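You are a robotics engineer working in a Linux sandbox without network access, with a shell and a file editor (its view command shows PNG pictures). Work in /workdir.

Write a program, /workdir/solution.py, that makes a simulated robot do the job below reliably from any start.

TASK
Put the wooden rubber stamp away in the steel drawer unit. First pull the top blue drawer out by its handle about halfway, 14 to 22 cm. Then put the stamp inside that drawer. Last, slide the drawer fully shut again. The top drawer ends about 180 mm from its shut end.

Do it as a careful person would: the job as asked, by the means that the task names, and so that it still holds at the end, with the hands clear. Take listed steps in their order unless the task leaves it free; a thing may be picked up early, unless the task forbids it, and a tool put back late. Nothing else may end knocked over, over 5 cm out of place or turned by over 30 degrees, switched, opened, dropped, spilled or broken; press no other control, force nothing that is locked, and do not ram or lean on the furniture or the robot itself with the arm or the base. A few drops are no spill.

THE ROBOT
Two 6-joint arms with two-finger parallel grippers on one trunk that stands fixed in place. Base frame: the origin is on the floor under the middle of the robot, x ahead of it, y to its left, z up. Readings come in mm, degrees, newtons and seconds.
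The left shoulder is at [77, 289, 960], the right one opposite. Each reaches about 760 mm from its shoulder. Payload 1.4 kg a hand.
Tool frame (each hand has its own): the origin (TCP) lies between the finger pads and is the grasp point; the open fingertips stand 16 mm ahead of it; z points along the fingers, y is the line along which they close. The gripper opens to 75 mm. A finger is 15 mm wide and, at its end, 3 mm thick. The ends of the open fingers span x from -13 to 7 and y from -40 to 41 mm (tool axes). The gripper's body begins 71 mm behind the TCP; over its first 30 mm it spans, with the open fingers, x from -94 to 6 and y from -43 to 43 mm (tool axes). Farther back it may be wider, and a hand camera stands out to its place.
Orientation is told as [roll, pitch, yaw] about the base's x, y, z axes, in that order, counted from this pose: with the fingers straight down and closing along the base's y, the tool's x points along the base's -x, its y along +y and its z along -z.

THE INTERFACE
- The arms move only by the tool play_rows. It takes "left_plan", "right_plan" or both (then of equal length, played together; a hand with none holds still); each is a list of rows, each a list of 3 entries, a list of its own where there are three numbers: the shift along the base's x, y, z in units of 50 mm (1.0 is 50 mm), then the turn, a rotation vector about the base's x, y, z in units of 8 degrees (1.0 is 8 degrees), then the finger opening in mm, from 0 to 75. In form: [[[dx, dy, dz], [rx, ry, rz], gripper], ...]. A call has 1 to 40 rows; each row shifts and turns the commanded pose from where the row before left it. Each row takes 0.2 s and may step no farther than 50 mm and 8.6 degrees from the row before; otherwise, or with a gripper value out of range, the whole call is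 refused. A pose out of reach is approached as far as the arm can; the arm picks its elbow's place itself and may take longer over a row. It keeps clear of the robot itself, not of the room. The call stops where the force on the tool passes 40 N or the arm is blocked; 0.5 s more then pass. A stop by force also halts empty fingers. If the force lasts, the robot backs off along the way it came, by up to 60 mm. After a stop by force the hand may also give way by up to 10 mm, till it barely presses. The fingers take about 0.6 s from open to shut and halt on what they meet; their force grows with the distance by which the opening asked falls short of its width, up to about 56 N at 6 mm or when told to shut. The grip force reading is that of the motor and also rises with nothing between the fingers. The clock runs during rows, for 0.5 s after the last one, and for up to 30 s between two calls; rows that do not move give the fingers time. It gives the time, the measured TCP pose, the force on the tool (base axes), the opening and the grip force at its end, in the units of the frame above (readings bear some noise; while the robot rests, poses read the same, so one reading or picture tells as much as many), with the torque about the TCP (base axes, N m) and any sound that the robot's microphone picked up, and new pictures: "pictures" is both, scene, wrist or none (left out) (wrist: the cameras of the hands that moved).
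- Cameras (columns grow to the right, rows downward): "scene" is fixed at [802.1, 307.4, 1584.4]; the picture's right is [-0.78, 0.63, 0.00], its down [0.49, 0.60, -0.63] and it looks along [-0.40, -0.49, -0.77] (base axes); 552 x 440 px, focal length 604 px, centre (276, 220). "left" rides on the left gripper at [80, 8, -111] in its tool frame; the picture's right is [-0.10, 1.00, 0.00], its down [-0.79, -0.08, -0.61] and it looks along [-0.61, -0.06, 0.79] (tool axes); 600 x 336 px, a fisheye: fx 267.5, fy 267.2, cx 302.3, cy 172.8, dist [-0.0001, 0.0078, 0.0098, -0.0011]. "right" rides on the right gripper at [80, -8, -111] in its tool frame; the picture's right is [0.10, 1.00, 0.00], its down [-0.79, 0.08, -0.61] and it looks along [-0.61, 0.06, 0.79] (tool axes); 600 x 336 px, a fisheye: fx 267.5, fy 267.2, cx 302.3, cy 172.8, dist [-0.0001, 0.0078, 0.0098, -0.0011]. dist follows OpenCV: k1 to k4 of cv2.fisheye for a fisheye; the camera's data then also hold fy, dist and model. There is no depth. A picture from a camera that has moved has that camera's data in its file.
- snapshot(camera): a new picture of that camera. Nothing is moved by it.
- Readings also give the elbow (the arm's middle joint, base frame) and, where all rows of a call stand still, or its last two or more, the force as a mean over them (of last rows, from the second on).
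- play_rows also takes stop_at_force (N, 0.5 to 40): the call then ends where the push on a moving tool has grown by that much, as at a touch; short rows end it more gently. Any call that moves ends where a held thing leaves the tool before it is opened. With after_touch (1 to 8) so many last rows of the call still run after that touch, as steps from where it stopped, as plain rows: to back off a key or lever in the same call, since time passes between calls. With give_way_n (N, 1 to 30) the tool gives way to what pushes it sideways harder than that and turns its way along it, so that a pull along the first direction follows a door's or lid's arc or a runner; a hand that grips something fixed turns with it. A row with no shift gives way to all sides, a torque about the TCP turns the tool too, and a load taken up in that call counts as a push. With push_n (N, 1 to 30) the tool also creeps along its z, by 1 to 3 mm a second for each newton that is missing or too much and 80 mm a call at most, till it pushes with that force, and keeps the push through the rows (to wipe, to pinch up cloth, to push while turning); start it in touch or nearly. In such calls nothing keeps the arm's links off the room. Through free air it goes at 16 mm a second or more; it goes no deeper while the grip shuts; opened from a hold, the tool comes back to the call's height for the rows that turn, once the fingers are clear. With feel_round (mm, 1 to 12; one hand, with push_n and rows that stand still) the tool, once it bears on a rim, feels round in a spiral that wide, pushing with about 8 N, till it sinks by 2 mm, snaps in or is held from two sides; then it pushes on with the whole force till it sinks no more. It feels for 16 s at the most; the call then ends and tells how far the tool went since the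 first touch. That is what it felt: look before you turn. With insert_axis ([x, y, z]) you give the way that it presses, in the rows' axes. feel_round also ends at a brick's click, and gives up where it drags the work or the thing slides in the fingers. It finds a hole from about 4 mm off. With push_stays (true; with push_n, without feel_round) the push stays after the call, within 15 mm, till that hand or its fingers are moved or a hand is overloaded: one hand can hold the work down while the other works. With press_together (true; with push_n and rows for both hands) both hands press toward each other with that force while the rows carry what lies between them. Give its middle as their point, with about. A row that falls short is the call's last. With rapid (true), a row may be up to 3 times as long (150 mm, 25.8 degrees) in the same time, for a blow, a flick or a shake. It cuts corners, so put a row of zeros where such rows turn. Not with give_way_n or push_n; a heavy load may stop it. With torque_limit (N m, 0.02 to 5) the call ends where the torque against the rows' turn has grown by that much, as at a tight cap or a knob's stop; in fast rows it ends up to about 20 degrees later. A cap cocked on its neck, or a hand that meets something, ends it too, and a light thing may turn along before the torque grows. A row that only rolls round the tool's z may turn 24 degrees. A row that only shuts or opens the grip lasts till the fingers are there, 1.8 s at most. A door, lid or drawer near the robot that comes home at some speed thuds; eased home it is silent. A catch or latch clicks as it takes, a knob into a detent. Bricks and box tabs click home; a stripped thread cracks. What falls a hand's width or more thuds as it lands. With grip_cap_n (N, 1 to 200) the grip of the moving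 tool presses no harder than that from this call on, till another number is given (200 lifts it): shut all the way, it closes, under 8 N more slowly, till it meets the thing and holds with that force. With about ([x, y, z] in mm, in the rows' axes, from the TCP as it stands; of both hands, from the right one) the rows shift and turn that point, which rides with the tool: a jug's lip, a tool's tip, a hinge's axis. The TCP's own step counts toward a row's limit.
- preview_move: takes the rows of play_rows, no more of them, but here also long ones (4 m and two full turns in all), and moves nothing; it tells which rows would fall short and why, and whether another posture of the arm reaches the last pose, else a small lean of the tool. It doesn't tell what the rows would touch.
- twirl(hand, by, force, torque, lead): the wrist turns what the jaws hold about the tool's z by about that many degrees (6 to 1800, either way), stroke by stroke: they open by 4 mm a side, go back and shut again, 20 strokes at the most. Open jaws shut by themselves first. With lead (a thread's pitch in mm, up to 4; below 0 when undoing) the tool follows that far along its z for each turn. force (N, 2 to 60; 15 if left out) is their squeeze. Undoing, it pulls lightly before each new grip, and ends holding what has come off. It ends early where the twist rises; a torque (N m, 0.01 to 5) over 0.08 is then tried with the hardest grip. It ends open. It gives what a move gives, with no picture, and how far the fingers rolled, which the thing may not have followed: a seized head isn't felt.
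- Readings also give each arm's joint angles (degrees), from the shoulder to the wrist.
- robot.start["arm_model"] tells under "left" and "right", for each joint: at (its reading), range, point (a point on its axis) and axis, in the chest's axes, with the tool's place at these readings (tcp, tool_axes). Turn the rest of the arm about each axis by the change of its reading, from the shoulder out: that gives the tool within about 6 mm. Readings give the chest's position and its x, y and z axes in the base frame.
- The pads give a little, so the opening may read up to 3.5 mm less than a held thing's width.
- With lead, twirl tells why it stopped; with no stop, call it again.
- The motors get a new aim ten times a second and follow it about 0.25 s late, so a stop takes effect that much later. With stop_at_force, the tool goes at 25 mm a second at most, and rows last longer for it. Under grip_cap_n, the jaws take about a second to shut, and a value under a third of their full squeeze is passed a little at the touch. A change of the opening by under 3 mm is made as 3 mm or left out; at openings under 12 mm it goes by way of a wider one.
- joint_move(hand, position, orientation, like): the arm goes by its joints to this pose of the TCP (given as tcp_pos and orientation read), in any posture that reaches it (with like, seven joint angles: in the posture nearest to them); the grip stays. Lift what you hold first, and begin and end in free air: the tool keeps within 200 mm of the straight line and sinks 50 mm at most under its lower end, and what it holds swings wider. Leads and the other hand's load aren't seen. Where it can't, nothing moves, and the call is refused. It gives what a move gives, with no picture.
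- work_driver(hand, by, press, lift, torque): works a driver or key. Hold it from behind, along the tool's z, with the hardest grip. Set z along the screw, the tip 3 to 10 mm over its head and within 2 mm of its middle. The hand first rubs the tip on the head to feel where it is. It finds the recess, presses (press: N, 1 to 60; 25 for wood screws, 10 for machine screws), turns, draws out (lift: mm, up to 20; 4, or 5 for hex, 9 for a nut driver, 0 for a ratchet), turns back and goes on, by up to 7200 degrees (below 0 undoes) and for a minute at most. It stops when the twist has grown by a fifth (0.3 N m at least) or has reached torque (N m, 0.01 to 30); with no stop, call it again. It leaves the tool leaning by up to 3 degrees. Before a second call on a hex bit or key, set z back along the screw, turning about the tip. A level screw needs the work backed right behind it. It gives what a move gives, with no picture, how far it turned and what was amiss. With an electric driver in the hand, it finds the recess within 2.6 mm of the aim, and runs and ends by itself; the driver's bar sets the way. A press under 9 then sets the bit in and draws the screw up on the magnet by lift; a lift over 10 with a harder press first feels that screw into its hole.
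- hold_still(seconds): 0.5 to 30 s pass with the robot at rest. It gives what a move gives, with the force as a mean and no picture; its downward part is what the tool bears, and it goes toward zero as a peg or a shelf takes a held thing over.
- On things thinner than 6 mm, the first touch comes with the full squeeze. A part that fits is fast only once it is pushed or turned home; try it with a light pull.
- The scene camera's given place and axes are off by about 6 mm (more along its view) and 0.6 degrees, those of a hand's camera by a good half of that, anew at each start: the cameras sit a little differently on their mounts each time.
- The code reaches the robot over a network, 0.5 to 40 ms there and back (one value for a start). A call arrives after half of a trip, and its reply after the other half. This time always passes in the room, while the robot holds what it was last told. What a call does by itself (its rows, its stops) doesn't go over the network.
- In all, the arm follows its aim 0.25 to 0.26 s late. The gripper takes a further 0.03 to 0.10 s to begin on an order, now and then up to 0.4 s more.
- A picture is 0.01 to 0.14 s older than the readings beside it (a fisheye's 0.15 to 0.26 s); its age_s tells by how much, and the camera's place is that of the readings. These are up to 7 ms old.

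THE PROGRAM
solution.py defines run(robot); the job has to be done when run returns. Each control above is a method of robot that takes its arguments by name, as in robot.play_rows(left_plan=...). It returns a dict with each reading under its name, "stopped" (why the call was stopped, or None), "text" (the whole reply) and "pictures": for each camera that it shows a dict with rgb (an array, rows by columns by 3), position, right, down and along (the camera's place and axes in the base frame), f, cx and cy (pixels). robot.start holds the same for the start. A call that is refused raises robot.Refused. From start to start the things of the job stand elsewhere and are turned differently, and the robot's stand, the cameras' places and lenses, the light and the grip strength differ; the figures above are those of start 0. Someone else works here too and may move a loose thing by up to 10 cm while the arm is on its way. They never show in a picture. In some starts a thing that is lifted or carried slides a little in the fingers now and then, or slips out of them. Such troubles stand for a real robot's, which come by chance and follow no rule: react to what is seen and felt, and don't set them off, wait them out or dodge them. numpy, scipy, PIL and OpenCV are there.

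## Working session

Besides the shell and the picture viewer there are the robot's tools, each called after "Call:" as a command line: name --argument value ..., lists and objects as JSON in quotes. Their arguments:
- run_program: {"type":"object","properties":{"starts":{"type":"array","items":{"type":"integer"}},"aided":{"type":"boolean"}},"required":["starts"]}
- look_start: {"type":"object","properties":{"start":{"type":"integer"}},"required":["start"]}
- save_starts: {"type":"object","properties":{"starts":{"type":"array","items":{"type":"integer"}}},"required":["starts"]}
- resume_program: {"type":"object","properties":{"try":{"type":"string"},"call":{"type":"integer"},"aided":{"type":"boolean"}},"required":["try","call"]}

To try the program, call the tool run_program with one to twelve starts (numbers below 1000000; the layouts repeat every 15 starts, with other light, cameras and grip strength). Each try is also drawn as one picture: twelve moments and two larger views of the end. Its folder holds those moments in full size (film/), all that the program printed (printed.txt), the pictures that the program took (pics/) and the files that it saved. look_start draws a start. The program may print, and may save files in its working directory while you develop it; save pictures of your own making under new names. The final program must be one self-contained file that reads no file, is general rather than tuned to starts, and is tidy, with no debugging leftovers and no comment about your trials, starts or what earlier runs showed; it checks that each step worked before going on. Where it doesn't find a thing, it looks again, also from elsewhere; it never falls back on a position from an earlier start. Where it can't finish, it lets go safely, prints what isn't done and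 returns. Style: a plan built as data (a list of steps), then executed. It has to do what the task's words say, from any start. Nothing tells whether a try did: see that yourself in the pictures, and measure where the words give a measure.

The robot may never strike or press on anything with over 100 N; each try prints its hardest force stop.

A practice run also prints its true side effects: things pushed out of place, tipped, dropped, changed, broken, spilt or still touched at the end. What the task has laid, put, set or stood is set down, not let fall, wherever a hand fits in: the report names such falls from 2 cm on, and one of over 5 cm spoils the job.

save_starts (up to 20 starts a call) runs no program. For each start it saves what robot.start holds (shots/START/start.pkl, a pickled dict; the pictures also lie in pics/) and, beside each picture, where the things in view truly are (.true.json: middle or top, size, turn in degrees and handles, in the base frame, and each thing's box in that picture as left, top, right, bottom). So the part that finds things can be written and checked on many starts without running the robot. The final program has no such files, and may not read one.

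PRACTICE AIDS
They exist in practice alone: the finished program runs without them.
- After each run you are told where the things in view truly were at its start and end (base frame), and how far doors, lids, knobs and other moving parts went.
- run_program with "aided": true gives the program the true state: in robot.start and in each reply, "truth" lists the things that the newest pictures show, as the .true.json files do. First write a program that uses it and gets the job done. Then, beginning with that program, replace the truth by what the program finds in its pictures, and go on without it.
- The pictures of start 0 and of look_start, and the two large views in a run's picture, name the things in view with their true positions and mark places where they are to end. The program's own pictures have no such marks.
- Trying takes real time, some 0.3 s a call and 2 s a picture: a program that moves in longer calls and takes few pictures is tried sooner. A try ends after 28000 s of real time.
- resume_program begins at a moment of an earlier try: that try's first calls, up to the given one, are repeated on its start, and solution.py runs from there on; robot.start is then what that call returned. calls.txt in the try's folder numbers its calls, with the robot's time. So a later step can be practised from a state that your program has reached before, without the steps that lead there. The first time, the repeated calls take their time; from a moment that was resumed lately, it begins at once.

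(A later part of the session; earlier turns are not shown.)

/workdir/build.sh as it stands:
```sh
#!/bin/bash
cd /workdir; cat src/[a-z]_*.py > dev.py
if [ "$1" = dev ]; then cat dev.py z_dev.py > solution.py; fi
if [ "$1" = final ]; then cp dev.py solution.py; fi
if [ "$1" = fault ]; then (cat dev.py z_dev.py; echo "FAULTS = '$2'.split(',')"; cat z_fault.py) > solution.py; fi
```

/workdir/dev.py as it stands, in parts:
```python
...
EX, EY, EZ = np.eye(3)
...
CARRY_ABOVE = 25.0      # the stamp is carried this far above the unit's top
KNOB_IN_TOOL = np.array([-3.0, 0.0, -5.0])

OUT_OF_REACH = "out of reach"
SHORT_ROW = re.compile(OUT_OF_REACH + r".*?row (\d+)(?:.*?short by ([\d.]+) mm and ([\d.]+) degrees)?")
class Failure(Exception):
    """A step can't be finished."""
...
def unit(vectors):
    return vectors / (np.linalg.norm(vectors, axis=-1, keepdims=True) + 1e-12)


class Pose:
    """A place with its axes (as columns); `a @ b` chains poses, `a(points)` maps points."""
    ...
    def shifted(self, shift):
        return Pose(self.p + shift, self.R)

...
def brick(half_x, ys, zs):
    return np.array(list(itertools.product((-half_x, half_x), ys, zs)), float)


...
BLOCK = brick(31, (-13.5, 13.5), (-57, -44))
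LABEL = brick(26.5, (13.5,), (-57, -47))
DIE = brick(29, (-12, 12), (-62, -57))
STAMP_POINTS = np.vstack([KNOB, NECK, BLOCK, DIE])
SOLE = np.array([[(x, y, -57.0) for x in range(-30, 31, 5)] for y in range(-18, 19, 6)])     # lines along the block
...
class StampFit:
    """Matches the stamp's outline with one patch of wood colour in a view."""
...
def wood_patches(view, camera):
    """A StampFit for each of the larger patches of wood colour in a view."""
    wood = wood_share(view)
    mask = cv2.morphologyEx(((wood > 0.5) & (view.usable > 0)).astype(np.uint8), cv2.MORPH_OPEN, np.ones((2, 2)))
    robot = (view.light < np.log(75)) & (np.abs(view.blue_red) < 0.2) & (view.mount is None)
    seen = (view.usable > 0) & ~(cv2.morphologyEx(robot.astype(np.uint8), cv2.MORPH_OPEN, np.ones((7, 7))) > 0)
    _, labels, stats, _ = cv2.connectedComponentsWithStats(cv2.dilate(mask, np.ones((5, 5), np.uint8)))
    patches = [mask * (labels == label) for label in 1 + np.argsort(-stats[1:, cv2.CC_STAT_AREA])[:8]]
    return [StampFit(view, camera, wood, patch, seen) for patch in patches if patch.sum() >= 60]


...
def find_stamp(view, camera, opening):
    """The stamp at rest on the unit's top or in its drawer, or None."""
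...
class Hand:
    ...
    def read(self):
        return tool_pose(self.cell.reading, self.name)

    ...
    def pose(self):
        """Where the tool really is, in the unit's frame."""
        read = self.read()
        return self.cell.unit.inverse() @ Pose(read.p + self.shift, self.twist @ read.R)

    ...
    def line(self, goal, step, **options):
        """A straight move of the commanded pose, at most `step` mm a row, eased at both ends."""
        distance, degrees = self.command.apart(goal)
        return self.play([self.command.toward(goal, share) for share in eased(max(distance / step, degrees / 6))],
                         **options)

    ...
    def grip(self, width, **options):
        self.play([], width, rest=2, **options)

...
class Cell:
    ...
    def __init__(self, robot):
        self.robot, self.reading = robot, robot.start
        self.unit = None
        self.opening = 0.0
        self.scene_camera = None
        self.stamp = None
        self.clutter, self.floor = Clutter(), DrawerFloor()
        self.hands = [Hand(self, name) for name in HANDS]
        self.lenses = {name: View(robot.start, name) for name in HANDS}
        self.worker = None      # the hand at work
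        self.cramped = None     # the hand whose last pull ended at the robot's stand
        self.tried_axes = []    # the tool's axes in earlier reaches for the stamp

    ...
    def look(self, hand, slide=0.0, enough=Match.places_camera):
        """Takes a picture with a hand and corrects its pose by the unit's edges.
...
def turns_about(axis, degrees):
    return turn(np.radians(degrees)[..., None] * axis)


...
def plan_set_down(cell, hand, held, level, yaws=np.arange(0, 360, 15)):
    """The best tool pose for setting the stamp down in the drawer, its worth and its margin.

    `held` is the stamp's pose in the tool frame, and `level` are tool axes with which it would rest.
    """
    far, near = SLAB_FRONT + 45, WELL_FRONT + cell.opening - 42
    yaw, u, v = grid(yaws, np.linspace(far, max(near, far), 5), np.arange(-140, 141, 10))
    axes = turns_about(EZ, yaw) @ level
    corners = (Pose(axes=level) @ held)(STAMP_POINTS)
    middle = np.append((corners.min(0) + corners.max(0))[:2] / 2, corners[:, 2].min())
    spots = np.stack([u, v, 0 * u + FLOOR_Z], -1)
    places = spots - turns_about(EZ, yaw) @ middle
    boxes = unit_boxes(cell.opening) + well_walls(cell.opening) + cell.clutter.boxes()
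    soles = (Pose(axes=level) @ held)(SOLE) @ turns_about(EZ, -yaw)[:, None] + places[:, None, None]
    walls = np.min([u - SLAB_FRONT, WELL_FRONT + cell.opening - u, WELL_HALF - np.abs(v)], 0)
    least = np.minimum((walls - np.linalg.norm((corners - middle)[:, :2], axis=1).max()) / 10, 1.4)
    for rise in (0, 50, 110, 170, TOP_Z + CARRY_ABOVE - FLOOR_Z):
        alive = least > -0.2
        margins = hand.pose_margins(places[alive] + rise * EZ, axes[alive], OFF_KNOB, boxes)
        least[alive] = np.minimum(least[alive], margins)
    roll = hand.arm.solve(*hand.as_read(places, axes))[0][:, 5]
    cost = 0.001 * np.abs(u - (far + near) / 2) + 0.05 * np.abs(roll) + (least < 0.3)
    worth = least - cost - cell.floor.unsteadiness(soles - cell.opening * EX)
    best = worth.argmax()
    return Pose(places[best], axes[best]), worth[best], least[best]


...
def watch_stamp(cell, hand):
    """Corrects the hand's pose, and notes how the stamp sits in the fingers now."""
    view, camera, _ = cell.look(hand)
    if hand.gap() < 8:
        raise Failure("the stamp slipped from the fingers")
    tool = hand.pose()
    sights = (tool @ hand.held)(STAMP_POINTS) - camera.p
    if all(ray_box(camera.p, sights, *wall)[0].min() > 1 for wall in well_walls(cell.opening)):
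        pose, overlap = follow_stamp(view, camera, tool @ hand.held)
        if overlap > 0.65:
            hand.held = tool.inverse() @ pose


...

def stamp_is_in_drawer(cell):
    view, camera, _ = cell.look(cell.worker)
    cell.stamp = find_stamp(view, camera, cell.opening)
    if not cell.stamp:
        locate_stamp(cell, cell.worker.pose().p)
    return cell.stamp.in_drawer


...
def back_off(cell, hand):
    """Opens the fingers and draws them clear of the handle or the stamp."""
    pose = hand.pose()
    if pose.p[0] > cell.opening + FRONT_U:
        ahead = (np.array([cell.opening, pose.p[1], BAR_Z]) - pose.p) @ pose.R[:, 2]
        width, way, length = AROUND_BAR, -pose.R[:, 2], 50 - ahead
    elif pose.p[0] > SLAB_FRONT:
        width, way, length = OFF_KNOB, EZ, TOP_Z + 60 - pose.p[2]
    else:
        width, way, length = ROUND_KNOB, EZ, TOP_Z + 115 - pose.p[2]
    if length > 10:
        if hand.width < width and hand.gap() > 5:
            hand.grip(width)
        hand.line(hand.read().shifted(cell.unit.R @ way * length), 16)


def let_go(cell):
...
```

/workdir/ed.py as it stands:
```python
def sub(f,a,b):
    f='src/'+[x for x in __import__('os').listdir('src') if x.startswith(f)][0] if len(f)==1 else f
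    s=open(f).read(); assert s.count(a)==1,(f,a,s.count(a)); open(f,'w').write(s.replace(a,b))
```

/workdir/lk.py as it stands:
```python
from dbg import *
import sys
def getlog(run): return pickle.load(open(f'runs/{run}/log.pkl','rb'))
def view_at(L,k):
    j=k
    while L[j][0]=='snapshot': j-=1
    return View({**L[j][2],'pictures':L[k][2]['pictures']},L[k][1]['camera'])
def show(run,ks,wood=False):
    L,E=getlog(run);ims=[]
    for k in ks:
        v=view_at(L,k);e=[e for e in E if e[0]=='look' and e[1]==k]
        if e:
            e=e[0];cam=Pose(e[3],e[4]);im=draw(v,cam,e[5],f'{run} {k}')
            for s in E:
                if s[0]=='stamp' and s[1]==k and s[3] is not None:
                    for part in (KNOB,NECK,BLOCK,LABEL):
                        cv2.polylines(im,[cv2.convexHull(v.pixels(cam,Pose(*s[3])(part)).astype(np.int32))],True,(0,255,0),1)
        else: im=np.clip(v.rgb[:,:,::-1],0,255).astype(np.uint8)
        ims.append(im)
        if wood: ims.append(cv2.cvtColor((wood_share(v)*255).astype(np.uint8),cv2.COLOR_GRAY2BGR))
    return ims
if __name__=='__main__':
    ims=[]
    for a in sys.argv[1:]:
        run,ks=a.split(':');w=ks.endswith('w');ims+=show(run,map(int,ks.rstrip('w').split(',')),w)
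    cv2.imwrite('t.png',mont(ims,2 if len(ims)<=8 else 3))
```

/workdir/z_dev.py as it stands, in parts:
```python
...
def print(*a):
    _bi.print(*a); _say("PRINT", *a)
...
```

```bash
cd /workdir && python - <<'E'
from ed import sub
sub('e','LABEL = brick(26.5, (13.5,), (-57, -47))\nDIE = brick(29, (-12, 12), (-62, -57))','LABEL = brick(26.5, (13.5,), (-55, -46))\nDIE = brick(29, (-11, 11), (-62, -57))')
sub('e','''    _, labels, stats, _ = cv2.connectedComponentsWithStats(cv2.dilate(mask, np.ones((5, 5), np.uint8)))
    patches = [mask * (labels == label) for label in 1 + np.argsort(-stats[1:, cv2.CC_STAT_AREA])[:8]]
    return [StampFit(view, camera, wood, patch, seen) for patch in patches if patch.sum() >= 60]
''','''    patches = {}
    for gap in (5, 9 if view.mount is None else 23):        # the label may part the knob from the rest
        _, labels, stats, _ = cv2.connectedComponentsWithStats(cv2.dilate(mask, np.ones((gap, gap), np.uint8)))
        for label in 1 + np.argsort(-stats[1:, cv2.CC_STAT_AREA])[:8]:
            patch = mask * (labels == label)
            patches[patch.sum()] = patch
    return [StampFit(view, camera, wood, patch, seen) for size, patch in patches.items() if size >= 60]
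''')
sub('a','''KNOB_IN_TOOL = np.array([-3.0, 0.0, -5.0])
''','''KNOB_IN_TOOL = np.array([-3.0, 0.0, -5.0])
FINGERTIPS = np.array([[(x, y, 16.0) for x in range(-13, 8, 5)] for y in range(-30, 31, 6)])    # as they open
''')
sub('j','''    soles = (Pose(axes=level) @ held)(SOLE) @ turns_about(EZ, -yaw)[:, None] + places[:, None, None]
''','''    lowest = held(SOLE) if (level @ held.R)[2, 2] > 0.7 else FINGERTIPS
    soles = lowest @ axes.transpose(0, 2, 1)[:, None] + places[:, None, None]
''')
sub('k','''            hand.grip(width)
        hand.line(hand.read().shifted(cell.unit.R @ way''','''            hand.grip(width)
            if hand.gap() < width - 4:      # spread against something, which they would lift
                hand.grip(hand.gap() - 5)
        hand.line(hand.read().shifted(cell.unit.R @ way''')
sub('k','''    if hand.gap() < 8:
        raise Failure("the stamp slipped from the fingers")
''','''    cell.slipped = hand.gap() < 8
    if cell.slipped:
        raise Failure("the stamp slipped from the fingers")
''')
sub('k','''def stamp_is_in_drawer(cell):
    view, camera, _ = cell.look(cell.worker)
''','''def stamp_is_in_drawer(cell):
    """After a slip the step is done over, wherever the stamp fell: it is to be set down."""
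    if cell.slipped:
        cell.slipped = False
        return False
    view, camera, _ = cell.look(cell.worker)
''')
sub('i','''        self.tried_axes = []''','''        self.slipped = False    # whether the stamp has just left the fingers
        self.tried_axes = []''')
E
./build.sh dev; awk 'length>120' dev.py; cat > q43.py <<'E'
from lk import *
import sys,glob,os,time
np.set_printoptions(precision=1,suppress=True,linewidth=200)
for pat in sys.argv[1:]:
  for d in sorted(glob.glob(f'runs/{pat}*')):
    run=os.path.basename(d);L,E=getlog(run);looks={e[1]:e for e in E if e[0]=='look'};out=[];t=time.time()
    for s in E:
        if s[0]=='stamp' and s[2]!='scene' and s[1] in looks and s[1]<150:
            e=looks[s[1]];v=view_at(L,s[1])
            if L[s[1]-1][2][s[2]+'_width']<40: continue
            r=find_stamp(v,Pose(e[3],e[4]),e[5])
            out.append('%d:%s'%(s[1],('None' if r is None else '%s%.2f'%(r.rest[-3:],r.overlap))+('(was None)' if s[3] is None else '' if r is None else '/%.0f'%np.linalg.norm(r.pose.p-s[3][0]))))
    print(run,' '.join(out),'%.0fs'%(time.time()-t),flush=True)
E
export OMP_NUM_THREADS=1; (python q43.py 026 > o1.txt 2>&1 &); python q43.py 028 027_start6; cat o1.txt
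```

```text
028_start15 28:ing0.92/0 31:ing0.93/0 34:ing0.94/3 55:ide0.79/1 59:ide0.76/4 62:ide0.75(was None) 67:ide0.76/1 70:ide0.75(was None) 75:ide0.76/3 79:ide0.75(was None) 84:ide0.76/2 87:ide0.75(was None) 92:ide0.80/3 99:ide0.76/1 102:ide0.75(was None) 107:ide0.80/2 111:ide0.69/3 119:ide0.82/4 126:ide0.76/1 130:ide0.75/1 135:ide0.75/4 140:ide0.73/4 144:None(was None) 149:ide0.76/1 14s
028_start16 35:ing0.93/0 38:ing0.92/0 41:ing0.92/1 60:ing0.93/0 64:ing0.93/0 68:ing0.93/2 96:None(was None) 100:ing0.91/0 3s
028_start17 29:ing0.90/1 32:ing0.90/0 35:ing0.89/1 63:ing0.86/1 66:ing0.86/1 69:ing0.83/2 106:None(was None) 110:ing0.91/0 4s
028_start18 28:ing0.90/0 32:ing0.90/0 35:ing0.91/2 2s
028_start19 25:ing0.95/0 28:ing0.95/0 31:ing0.95/0 51:ing0.93/0 54:ing0.93/0 57:ing0.91/2 81:ing0.77/0 5s
028_start20 29:ing0.93/0 34:ing0.94/0 37:ing0.95/1 2s
028_start21 35:ing0.94/0 38:ing0.94/0 41:ing0.94/1 2s
028_start22 28:ing0.93/0 33:ing0.87/0 37:ing0.90/2 57:ide0.85/2 60:ide0.86/1 63:ide0.85/2 88:ing0.90/0 5s
028_start23 28:ing0.95/0 31:ing0.95/0 34:ing0.95/0 55:ing0.79/0 58:ing0.80/0 61:ing0.78/6 90:None(was None) 4s
028_start26 25:ing0.93/0 28:ing0.91/0 31:ing0.84/2 2s
028_start27 28:ing0.93/0 31:ing0.92/0 34:ing0.91/4 54:ing0.93/0 57:ing0.92/0 60:ing0.92/0 87:ing0.85/0 4s
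028_start28 35:ing0.87/2 38:ing0.86/1 41:ing0.86/2 61:ide0.91/0 64:ide0.91/0 67:ide0.90/1 94:None(was None) 98:ide0.88/0 3s
027_start6 36:ing0.94/0 39:ing0.95/0 42:ing0.95/1 59:ide0.88/1 62:ide0.90/1 68:ide0.85/1 75:ide0.86/2 78:ide0.90/1 84:ide0.86/1 91:ide0.87/0 94:ide0.89/2 100:ide0.85/0 107:ide0.89/0 110:ide0.90/0 116:ide0.90/2 121:ide0.86/2 128:ide0.87/3 133:ide0.89/1 139:ide0.87/1 11s
026_start560016 35:ing0.94/0 38:ing0.95/0 41:ing0.95/2 69:ing0.92/0 2s
026_start600006 35:ing0.87/0 38:ing0.89/0 41:ing0.90/3 70:None(was None) 74:ing0.85/2 2s
026_start610006 35:ing0.93/0 38:ing0.93/0 41:ing0.93/1 67:None(was None) 1s
026_start630013 35:ing0.88/0 38:ing0.88/0 42:ing0.87/1 71:end0.84/0 2s
026_start640004 28:ing0.87/0 31:ing0.86/0 34:ing0.83/0 37:ing0.85/2 65:None(was None) 2s
026_start650007 29:ing0.89/0 32:ing0.92/0 35:ing0.91/3 63:ing0.91/0 2s
026_start660011 28:ing0.93/0 31:ing0.91/0 34:ing0.85/2 58:ing0.90/0 3s
026_start670012 28:ing0.91/0 31:ing0.92/0 34:ing0.91/0 62:ing0.91/0 2s
026_start680000 28:ing0.86/0 31:ing0.87/0 34:ing0.92/0 65:ing0.92/0 3s
026_start690002 31:ing0.86/0 34:ing0.84/1 37:ing0.90/1 66:None(was None) 70:ing0.90/0 2s
026_start700009 26:ing0.92/0 29:ing0.93/0 32:ing0.95/1 56:ing0.89/0 3s
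026_start710013 28:ing0.95/0 31:ing0.96/0 34:ing0.96/1 61:ing0.92/0 2s
```

```bash
cd /workdir && ls && cat build.sh && wc -l src/*.py && ls runs | tail -20
```

```text
__pycache__
build.sh
cache
cal.py
cal2.py
common.py
dbg.py
dev.py
e1.py
e10.py
e11.py
e12.py
e13.py
e2.py
e3.py
e4.py
e5.py
e6.py
e7.py
e8.py
e9.py
ed.py
f1.py
f2.py
f3.py
jl.pkl
k1.py
k2.py
kin.py
lib0.py
lk.py
m_left_a.png
m_left_b.png
m_right_a.png
m_right_b.png
m_scene_a.png
m_scene_b.png
mont.py
o1.txt
o2.txt
off.py
p1.py
p2.py
p3.py
p4.py
pics
plan1.py
q1.py
q10.py
q11.py
q12.py
q13.py
q14.py
q15.py
q16.py
q17.pkl
q17.py
q18.py
q19.py
q2.py
q20.py
q21.py
q22.py
q23.py
q24.py
q25.py
q26.py
q27.py
q28.py
q29.py
q3.py
q30.py
q31.py
q32.py
q33.py
q34.py
q35.py
q36.py
q37.py
q38.py
q39.py
q4.py
q40.py
q41.py
q42.py
q43.py
q5.py
q6.py
q7.py
q8.py
q9.py
r1.py
r2.py
r3.py
r4.py
r5.py
runs
shots
sim.py
sim2.py
sim3.py
sim4.py
sm.sh
solution.py
src
src_013
src_before_rim
src_before_settle
src_before_steady
start0
steps.pkl
t.png
t2.png
t2.py
tab.py
v1.py
z1.py
z_dev.py
z_fault.py
#!/bin/bash
cd /workdir; cat src/[a-z]_*.py > dev.py
if [ "$1" = dev ]; then cat dev.py z_dev.py > solution.py; fi
if [ "$1" = final ]; then cp dev.py solution.py; fi
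if [ "$1" = fault ]; then (cat dev.py z_dev.py; echo "FAULTS = '$2'.split(',')"; cat z_fault.py) > solution.py; fi
  180 src/a_head.py
   94 src/b_view.py
  205 src/c_unit.py
   88 src/d_search.py
  172 src/e_stamp.py
   81 src/f_clutter.py
  108 src/g_arm.py
  197 src/h_hand.py
   74 src/i_cell.py
  252 src/j_plan.py
  411 src/k_job.py
 1862 total
027_start14
027_start2
027_start3
027_start4
027_start5
027_start6
027_start7
027_start9
028_start15
028_start16
028_start17
028_start18
028_start19
028_start20
028_start21
028_start22
028_start23
028_start26
028_start27
028_start28
```

```bash
cd /workdir && cat src/k_job.py
```

```text
# ---------------------------------------------------------------- looking

def survey(cell):
    """Finds the unit and what stands on it; where it isn't seen, the hands look from other places."""
    for yaw, tilt in ((None, None), (0, 20), (35, 15), (-35, 15)):
        if yaw is not None:
            for hand in cell.hands:
                hand.line(Pose((*hand.command.p[:2], 1070), hand.command.R), 25)
                axes = turn_deg(EZ, yaw) @ turn_deg(EY, -tilt) @ TOOL_DOWN
                hand.line(Pose((330, 0.75 * hand.arm.base[1], 1070), axes), 25, rest=1)
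        views = [cell.view(camera) for camera in ("scene",) + HANDS]
        found = find_unit(views)
        if found:
            break
    else:
        raise Failure("the drawer unit isn't seen")
    cell.unit, sightings = found
    cameras = {view.name: camera for view, camera, _ in sightings}
    cell.scene_camera = cameras.get("scene", cell.unit.inverse() @ views[0].camera)
    cell.clutter.add(views[0], cell.scene_camera)
    for hand, view in zip(cell.hands, views[1:]):
        if hand.name in cameras:
            hand.learn(view, cameras[hand.name])
            cell.clutter.add(view, cameras[hand.name])
    cell.stamp = find_stamp(views[0], cell.scene_camera, cell.opening)


def drawer_floor(cell):
    """Points on the part of the drawer's floor that is out."""
    us = np.linspace(SLAB_FRONT + 30, max(WELL_FRONT + cell.opening - 20, SLAB_FRONT + 40), 3)
    return plane_grid(us, np.linspace(-165, 165, 7)).reshape(-1, 3) + FLOOR_Z * EZ


def unit_top(back):
    """Points on the unit's top, from its front edge to `back`."""
    return plane_grid(np.linspace(back, SLAB_FRONT, 4), np.linspace(-200, 200, 5)).reshape(-1, 3) + TOP_Z * EZ


def look_over(cell, targets, avoid, **options):
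    """Takes a hand to where it sees the points `targets`, away from the places `avoid`, and looks."""
    hand, pose = plan_view(cell, targets, avoid)
    cell.employ(hand)
    hand.travel(hand.aim(pose), hand.width)
    return cell.look(hand, **options)


def around(place):
    """Points round a place, just over the unit's top or its drawer's floor."""
    level = FLOOR_Z if place[0] > SLAB_FRONT else TOP_Z
    return place * (1, 1, 0) + np.vstack([ring(radius, level + 35, 6) for radius in (20, 45, 90)])


def locate_stamp(cell, near):
    """Finds the stamp with the fixed camera, or else with a hand: first at the place `near`, then in others."""
    cell.stamp, places, glimpse = cell.look_for_stamp(), [], None
    for area in (around(near), unit_top(-330), drawer_floor(cell), unit_top(-450), drawer_floor(cell), unit_top(-250)):
        if cell.stamp:
            return
        view, camera, _ = look_over(cell, around(glimpse.pose.p) if glimpse else area, places)
        places.append(camera.p)
        sighting = find_stamp(view, camera, cell.opening)
        cell.stamp = sighting if sighting and (glimpse or sighting.share_seen > 0.6) else None
        glimpse = sighting
    if not cell.stamp:
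        raise Failure("the stamp isn't seen on the unit or in its drawer")


# ---------------------------------------------------------------- the drawer

def approach_handle(cell, plan, width):
    """Brings the fingers down to the handle in stages, looking and planning anew before each; gives the grip."""
    grip = plan(cell)
    hand = grip.hand
    cell.employ(hand)
    high = grip_pose(grip, cell.opening, back=125)
    roomy = hand.pose_margins(high.p[None], high.R[None], width, cell.obstacles(), 20.0)[0] > 0.8
    hand.travel(hand.aim(high if roomy else grip_pose(grip, cell.opening, back=70)), width)
    seen = False
    for back in (70, 35)[not roomy:] + (0,):
        seen |= cell.look(hand, 3.0 * (cell.opening > 0), Match.shows_drawer)[2]
        if back == 0 and not seen:
            raise Failure("the handle isn't seen")
        grip = plan(cell, like=grip)
        hand.settle(grip_pose(grip, cell.opening, back), 2.5 if back == 0 else 5.0)
    return grip


def draw_drawer(cell, hand, target, offset, lean=0.0):
    """Leads the hand along the runners; the handle is `offset` mm behind the TCP while the arm bears no load."""
    outward, axes = cell.unit.R[:, 0], turn_deg(cell.unit.R[:, 1], lean) @ hand.command.R
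    for _ in range(4):
        missing = target - cell.opening
        if abs(missing) < 4:
            break
        before = cell.opening
        stopped = hand.line(Pose(hand.command.p + missing * outward, axes), 14)
        cell.opening = max(0.0, hand.pose().p[0] - offset - STRETCH * np.sign(missing))
        if stopped == OUT_OF_REACH:
            break
        if stopped or (abs(missing) > 35 and abs(cell.opening - before) < 5):
            raise Failure(f"the drawer doesn't move ({stopped or 'the hand stays behind'})")


def swing(cell, hand, degrees):
    """Swings the fingers about the wrist, outward for degrees above 0; gives how far they went."""
    before, step = hand.pose().p[0], np.r_[np.zeros(3), -np.radians(degrees) * cell.unit.R[:, 1]]
    hand.line(hand.command.nudged(step, hand.command(hand.arm.centre)), 3)
    return hand.pose().p[0] - before


def hook_drawer(cell, hook):
    """Pulls with one finger; where the wrist can come no nearer to the stand, the finger swings on."""
    hand = hook.hand
    cell.look(hand, 4.0, Match.shows_drawer)
    hand.move(grip_pose(hook, cell.opening), 5)
    draw_drawer(cell, hand, hook.reach, HOOKED, -WRIST_YIELD)
    for _ in range(5):
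        gain = swing(cell, hand, 1.7) if cell.opening < PULL_ENOUGH else 0.0
        cell.opening += gain
        if gain < 2.5:
            break
    hand.relax()
    swing(cell, hand, -1.7)


def open_drawer(cell):
    """Pulls with the handle gripped; where the stand leaves no room for that, one finger pulls the rest."""
    if cell.cramped and cell.opening < PULL_RANGE[0]:
        shut_drawer(cell)
    grip = approach_handle(cell, plan_pull, AROUND_BAR)
    hand = grip.hand
    hand.grip(SHUT)
    if abs(hand.gap() - 2 * BAR_RADIUS) > 4:
        raise Failure("the fingers missed the handle")
    offset = hand.pose().p[0] - cell.opening
    draw_drawer(cell, hand, grip.reach, offset)
    hand.relax()
    if abs(hand.gap() - 2 * BAR_RADIUS) > 4:
        raise Failure("the handle slipped from the fingers")
    hand.grip(AROUND_BAR)
    hook = plan_hook(cell, grip) if cell.opening < PULL - 12 else None
    cell.cramped = hand if hook else None
    if hook:
        hook_drawer(cell, hook)
    back_off(cell, hand)


def drawer_is_half_out(cell):
    """Measures the opening from above, and notes what lies in the drawer."""
    places = []
    for _ in range(3):
        view, camera, found = look_over(cell, drawer_floor(cell), places,
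                                        slide=10.0 + 30.0 * len(places), enough=Match.measures_opening)
        places.append(camera.p)
        if found:
            cell.floor.add(view, camera, cell.opening)
            return PULL_RANGE[0] < cell.opening < PULL_RANGE[1]
    return False


def push_drawer(cell, push, last):
    """Leads the shut fingers inward till their command is at the opening `last`; gives why they stopped, or None."""
    way = [grip_pose(push._replace(out=PUSHING, lean=push_lean(push.lean, cell.opening - opening)), opening)
           for opening in np.linspace(cell.opening + 8, last, 12)]
    return push.hand.trace(way, 13)


def nudge_drawer(cell, push):
    """Pushes the drawer part way in by its rim, which makes room at the handle."""
    hand, first = push.hand, cell.opening
    push_drawer(cell, push, push.reach)
    cell.opening = min(hand.pose().p[0] - FRONT_U, first)
    hand.line(Pose(hand.read().p + 18 * cell.unit.R[:, 0], hand.command.R), 8)
    hand.line(hand.command.shifted(45 * EZ), 16)
    cell.look(hand, 8.0, Match.measures_opening)
    if cell.opening > first - 20:
        raise Failure("the drawer doesn't go in")


def shut_drawer(cell):
    """Pushes on the handle with shut fingers, and eases the drawer home till the hand stalls."""
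    push = approach_handle(cell, plan_push, SHUT)
    while push.bar == RIM:
        nudge_drawer(cell, push)
        push = approach_handle(cell, plan_push, SHUT)
    hand, first, inward = push.hand, cell.opening, -cell.unit.R[:, 0]
    stopped = push_drawer(cell, push, min(first, 10))
    for _ in range(9):
        before = hand.pose().p[0]
        cell.opening = float(np.clip(before - PUSHED_AT, 0, first))
        length, step = (8, 0.35) if cell.opening < 26 else (cell.opening - 19, 6)
        stopped = stopped or hand.line(hand.command.shifted(inward * length), step)
        if stopped or (before - hand.pose().p[0] < 2.5 and hand.read().apart(hand.command)[0] > 15):
            break
    hand.line(Pose(hand.read().p - 14 * inward + 5 * EZ, hand.command.R), 8)
    back_off(cell, hand)


def drawer_is_shut(cell):
    front = np.array([(0, v, z) for v in (-150, 0, 150) for z in (BAR_Z, TOP_Z)], float)
    found, places = cell.look(cell.worker, 8.0, Match.measures_opening)[2], []
    while not found and len(places) < 2:
        _, camera, found = look_over(cell, front + 20 * EX, places, slide=30.0, enough=Match.measures_opening)
        places.append(camera.p)
    return found and cell.opening < 5


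# ---------------------------------------------------------------- the stamp

def reach_stamp(cell):
    """Brings a hand round the knob, with a look before each stage; None if the knob isn't between the fingers."""
    hand, axes = plan_pick(cell, cell.stamp)
    cell.employ(hand)
    stages = pick_way(cell.stamp, pick_pose(cell.stamp, axes))
    hand.travel(hand.aim(stages[0]), pick_width(cell.stamp))
    for stage in range(1, len(stages)):
        view, camera, _ = cell.look(hand)
        expected, cell.stamp = cell.stamp, find_stamp(view, camera, cell.opening)
        if not cell.stamp or cell.stamp.rest != expected.rest or cell.stamp.pose.apart(expected.pose)[0] > 18:
            return None
        cell.tried_axes.append(axes)
        hand.settle(pick_way(cell.stamp, pick_pose(cell.stamp, axes))[stage], 4.0)
    view, camera, _ = cell.look(hand)
    pose, overlap = follow_stamp(view, camera, cell.stamp.pose)
    if overlap < 0.6 or pose.apart(cell.stamp.pose)[0] > 14:
        cell.stamp = None
        return None
    cell.stamp = cell.stamp._replace(pose=pose)
    return hand if hand.settle(pick_pose(cell.stamp, axes), 2.5) < 8 else None


def take_stamp(cell):
    """Grips the stamp by its knob; gives the hand that holds it."""
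    near = cell.stamp.pose.p if cell.stamp else unit_top(-330).mean(0)
    cell.stamp = None
    for _ in range(5):
        if not cell.stamp:
            locate_stamp(cell, near)
        near = cell.stamp.pose.p
        hand = reach_stamp(cell)
        if hand:
            hand.grip(SHUT)
            if holds_knob(hand):
                hand.held, hand.trail = hand.pose().inverse() @ cell.stamp.pose, []
                return hand
            cell.stamp = None
        back_off(cell, cell.worker)
    raise Failure("the stamp couldn't be gripped")


def holds_knob(hand):
    return 2 * KNOB_RADIUS - 9 < hand.gap() < 2 * KNOB_RADIUS + 4


def watch_stamp(cell, hand):
    """Corrects the hand's pose, and notes how the stamp sits in the fingers now."""
    view, camera, _ = cell.look(hand)
    cell.slipped = hand.gap() < 8
    if cell.slipped:
        raise Failure("the stamp slipped from the fingers")
    tool = hand.pose()
    sights = (tool @ hand.held)(STAMP_POINTS) - camera.p
    if all(ray_box(camera.p, sights, *wall)[0].min() > 1 for wall in well_walls(cell.opening)):
        pose, overlap = follow_stamp(view, camera, tool @ hand.held)
        if overlap > 0.65:
            hand.held = tool.inverse() @ pose


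def stamp_bottom(hand):
    return (hand.pose() @ hand.held)(STAMP_POINTS)[:, 2].min()


def lower_onto(hand, support_z):
    """Lowers the held stamp till it bears on a level surface, and takes the load off the arm."""
    def height():
        return stamp_bottom(hand) - support_z

    def lag():
        return hand.read().p[2] - hand.command.p[2]

    stopped = height() > 20 and hand.line(hand.command.shifted((16 - height()) * EZ), 10)
    free_lag = np.clip(lag(), 1, 5)
    for _ in range(9):
        if stopped or height() < -12 or lag() - free_lag > (3 if height() < 8 else 6):
            break
        stopped = hand.line(hand.command.shifted(-4 * EZ), 3)
    hand.relax()
    hand.held = None


def stow_stamp(cell):
    hand = take_stamp(cell)
    level = hand.pose().R
    lift = TOP_Z + CARRY_ABOVE - cell.stamp.pose(STAMP_POINTS)[:, 2].min()
    cell.stamp = None
    hand.settle(hand.pose().shifted((lift + 4) * EZ), 7.0)
    watch_stamp(cell, hand)
    goal, _, margin = plan_set_down(cell, hand, hand.held, level)
    if margin < 0:
        raise Failure("no room for the hand in the drawer")
    hand.trail = plan_carry(cell, hand, goal.shifted((TOP_Z + CARRY_ABOVE + 4 - FLOOR_Z) * EZ))
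    hand.check(hand.trace(hand.trail, 18))
    for rise in (150, 80, 25):
        watch_stamp(cell, hand)
        hand.settle(goal.shifted(rise * EZ), 5.0)
    lower_onto(hand, FLOOR_Z)
    back_off(cell, hand)


def stamp_is_in_drawer(cell):
    """After a slip the step is done over, wherever the stamp fell: it is to be set down."""
    if cell.slipped:
        cell.slipped = False
        return False
    view, camera, _ = cell.look(cell.worker)
    cell.stamp = find_stamp(view, camera, cell.opening)
    if not cell.stamp:
        locate_stamp(cell, cell.worker.pose().p)
    return cell.stamp.in_drawer


# ---------------------------------------------------------------- letting go

def back_off(cell, hand):
    """Opens the fingers and draws them clear of the handle or the stamp."""
    pose = hand.pose()
    if pose.p[0] > cell.opening + FRONT_U:
        ahead = (np.array([cell.opening, pose.p[1], BAR_Z]) - pose.p) @ pose.R[:, 2]
        width, way, length = AROUND_BAR, -pose.R[:, 2], 50 - ahead
    elif pose.p[0] > SLAB_FRONT:
        width, way, length = OFF_KNOB, EZ, TOP_Z + 60 - pose.p[2]
    else:
        width, way, length = ROUND_KNOB, EZ, TOP_Z + 115 - pose.p[2]
    if length > 10:
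        if hand.width < width and hand.gap() > 5:
            hand.grip(width)
            if hand.gap() < width - 4:      # spread against something, which they would lift
                hand.grip(hand.gap() - 5)
        hand.line(hand.read().shifted(cell.unit.R @ way * length), 16)


def let_go(cell):
    """Draws the hand clear. A held stamp is set down first: in the drawer if it is inside, else where it was taken."""
    hand = cell.worker
    if hand is None:
        return
    hand.relax()
    if hand.held is not None and hand.gap() > 8:
        if hand.trail and stamp_bottom(hand) > PANEL_TOP - 30:
            nearest = np.argmin([hand.pose().apart(pose)[0] for pose in hand.trail])
            hand.trace([hand.pose()] + hand.trail[nearest::-1], 15)
        lower_onto(hand, TOP_Z if hand.pose().p[0] < SLAB_FRONT else FLOOR_Z)
    hand.held = None
    back_off(cell, hand)


def clear_hands(cell):
    for hand in cell.hands:
        hand.park()


def hands_are_clear(cell):
    return all(hand.parked for hand in cell.hands)


# ---------------------------------------------------------------- the plan

Step = collections.namedtuple("Step", "goal act check tries needs_last")

PLAN = [
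    Step("find the drawer unit", survey, lambda cell: cell.unit is not None, tries=1, needs_last=False),
    Step("pull the top drawer half out", open_drawer, drawer_is_half_out, tries=4, needs_last=False),
    Step("put the stamp in the drawer", stow_stamp, stamp_is_in_drawer, tries=6, needs_last=True),
    Step("slide the drawer shut", shut_drawer, drawer_is_shut, tries=3, needs_last=False),
    Step("take the hands clear", clear_hands, hands_are_clear, tries=2, needs_last=False),
]


def attempt(cell, goal, action):
    """Gives what the action gives; after a failure it lets go and gives None."""
    for act in (action, let_go):
        try:
            return act(cell)
        except (Failure, cell.robot.Refused) as trouble:
            print(f"{goal}: {trouble}")
    return None


def work_through(cell, plan):
    """Repeats each step till its check passes, going back where the one before has come undone; gives what is left."""
    index, tried = 0, collections.Counter()
    while index < len(plan) and tried[index] < plan[index].tries:
        step = plan[index]
        tried[index] += 1
        attempt(cell, step.goal, step.act)
        if attempt(cell, step.goal, step.check):
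            index += 1
        elif step.needs_last and not attempt(cell, step.goal, plan[index - 1].check):
            index -= 1
    return plan[index:]


def run(robot):
    cell = Cell(robot)
    undone = work_through(cell, PLAN)
    if len(undone) > 1 and cell.unit is not None:
        undone = undone[:-1] + work_through(cell, PLAN[-1:])
    if undone:
        print("Not done: " + "; ".join(step.goal for step in undone) + ".")
    else:
        print("The stamp is in the top drawer, and the drawer is shut.")
```

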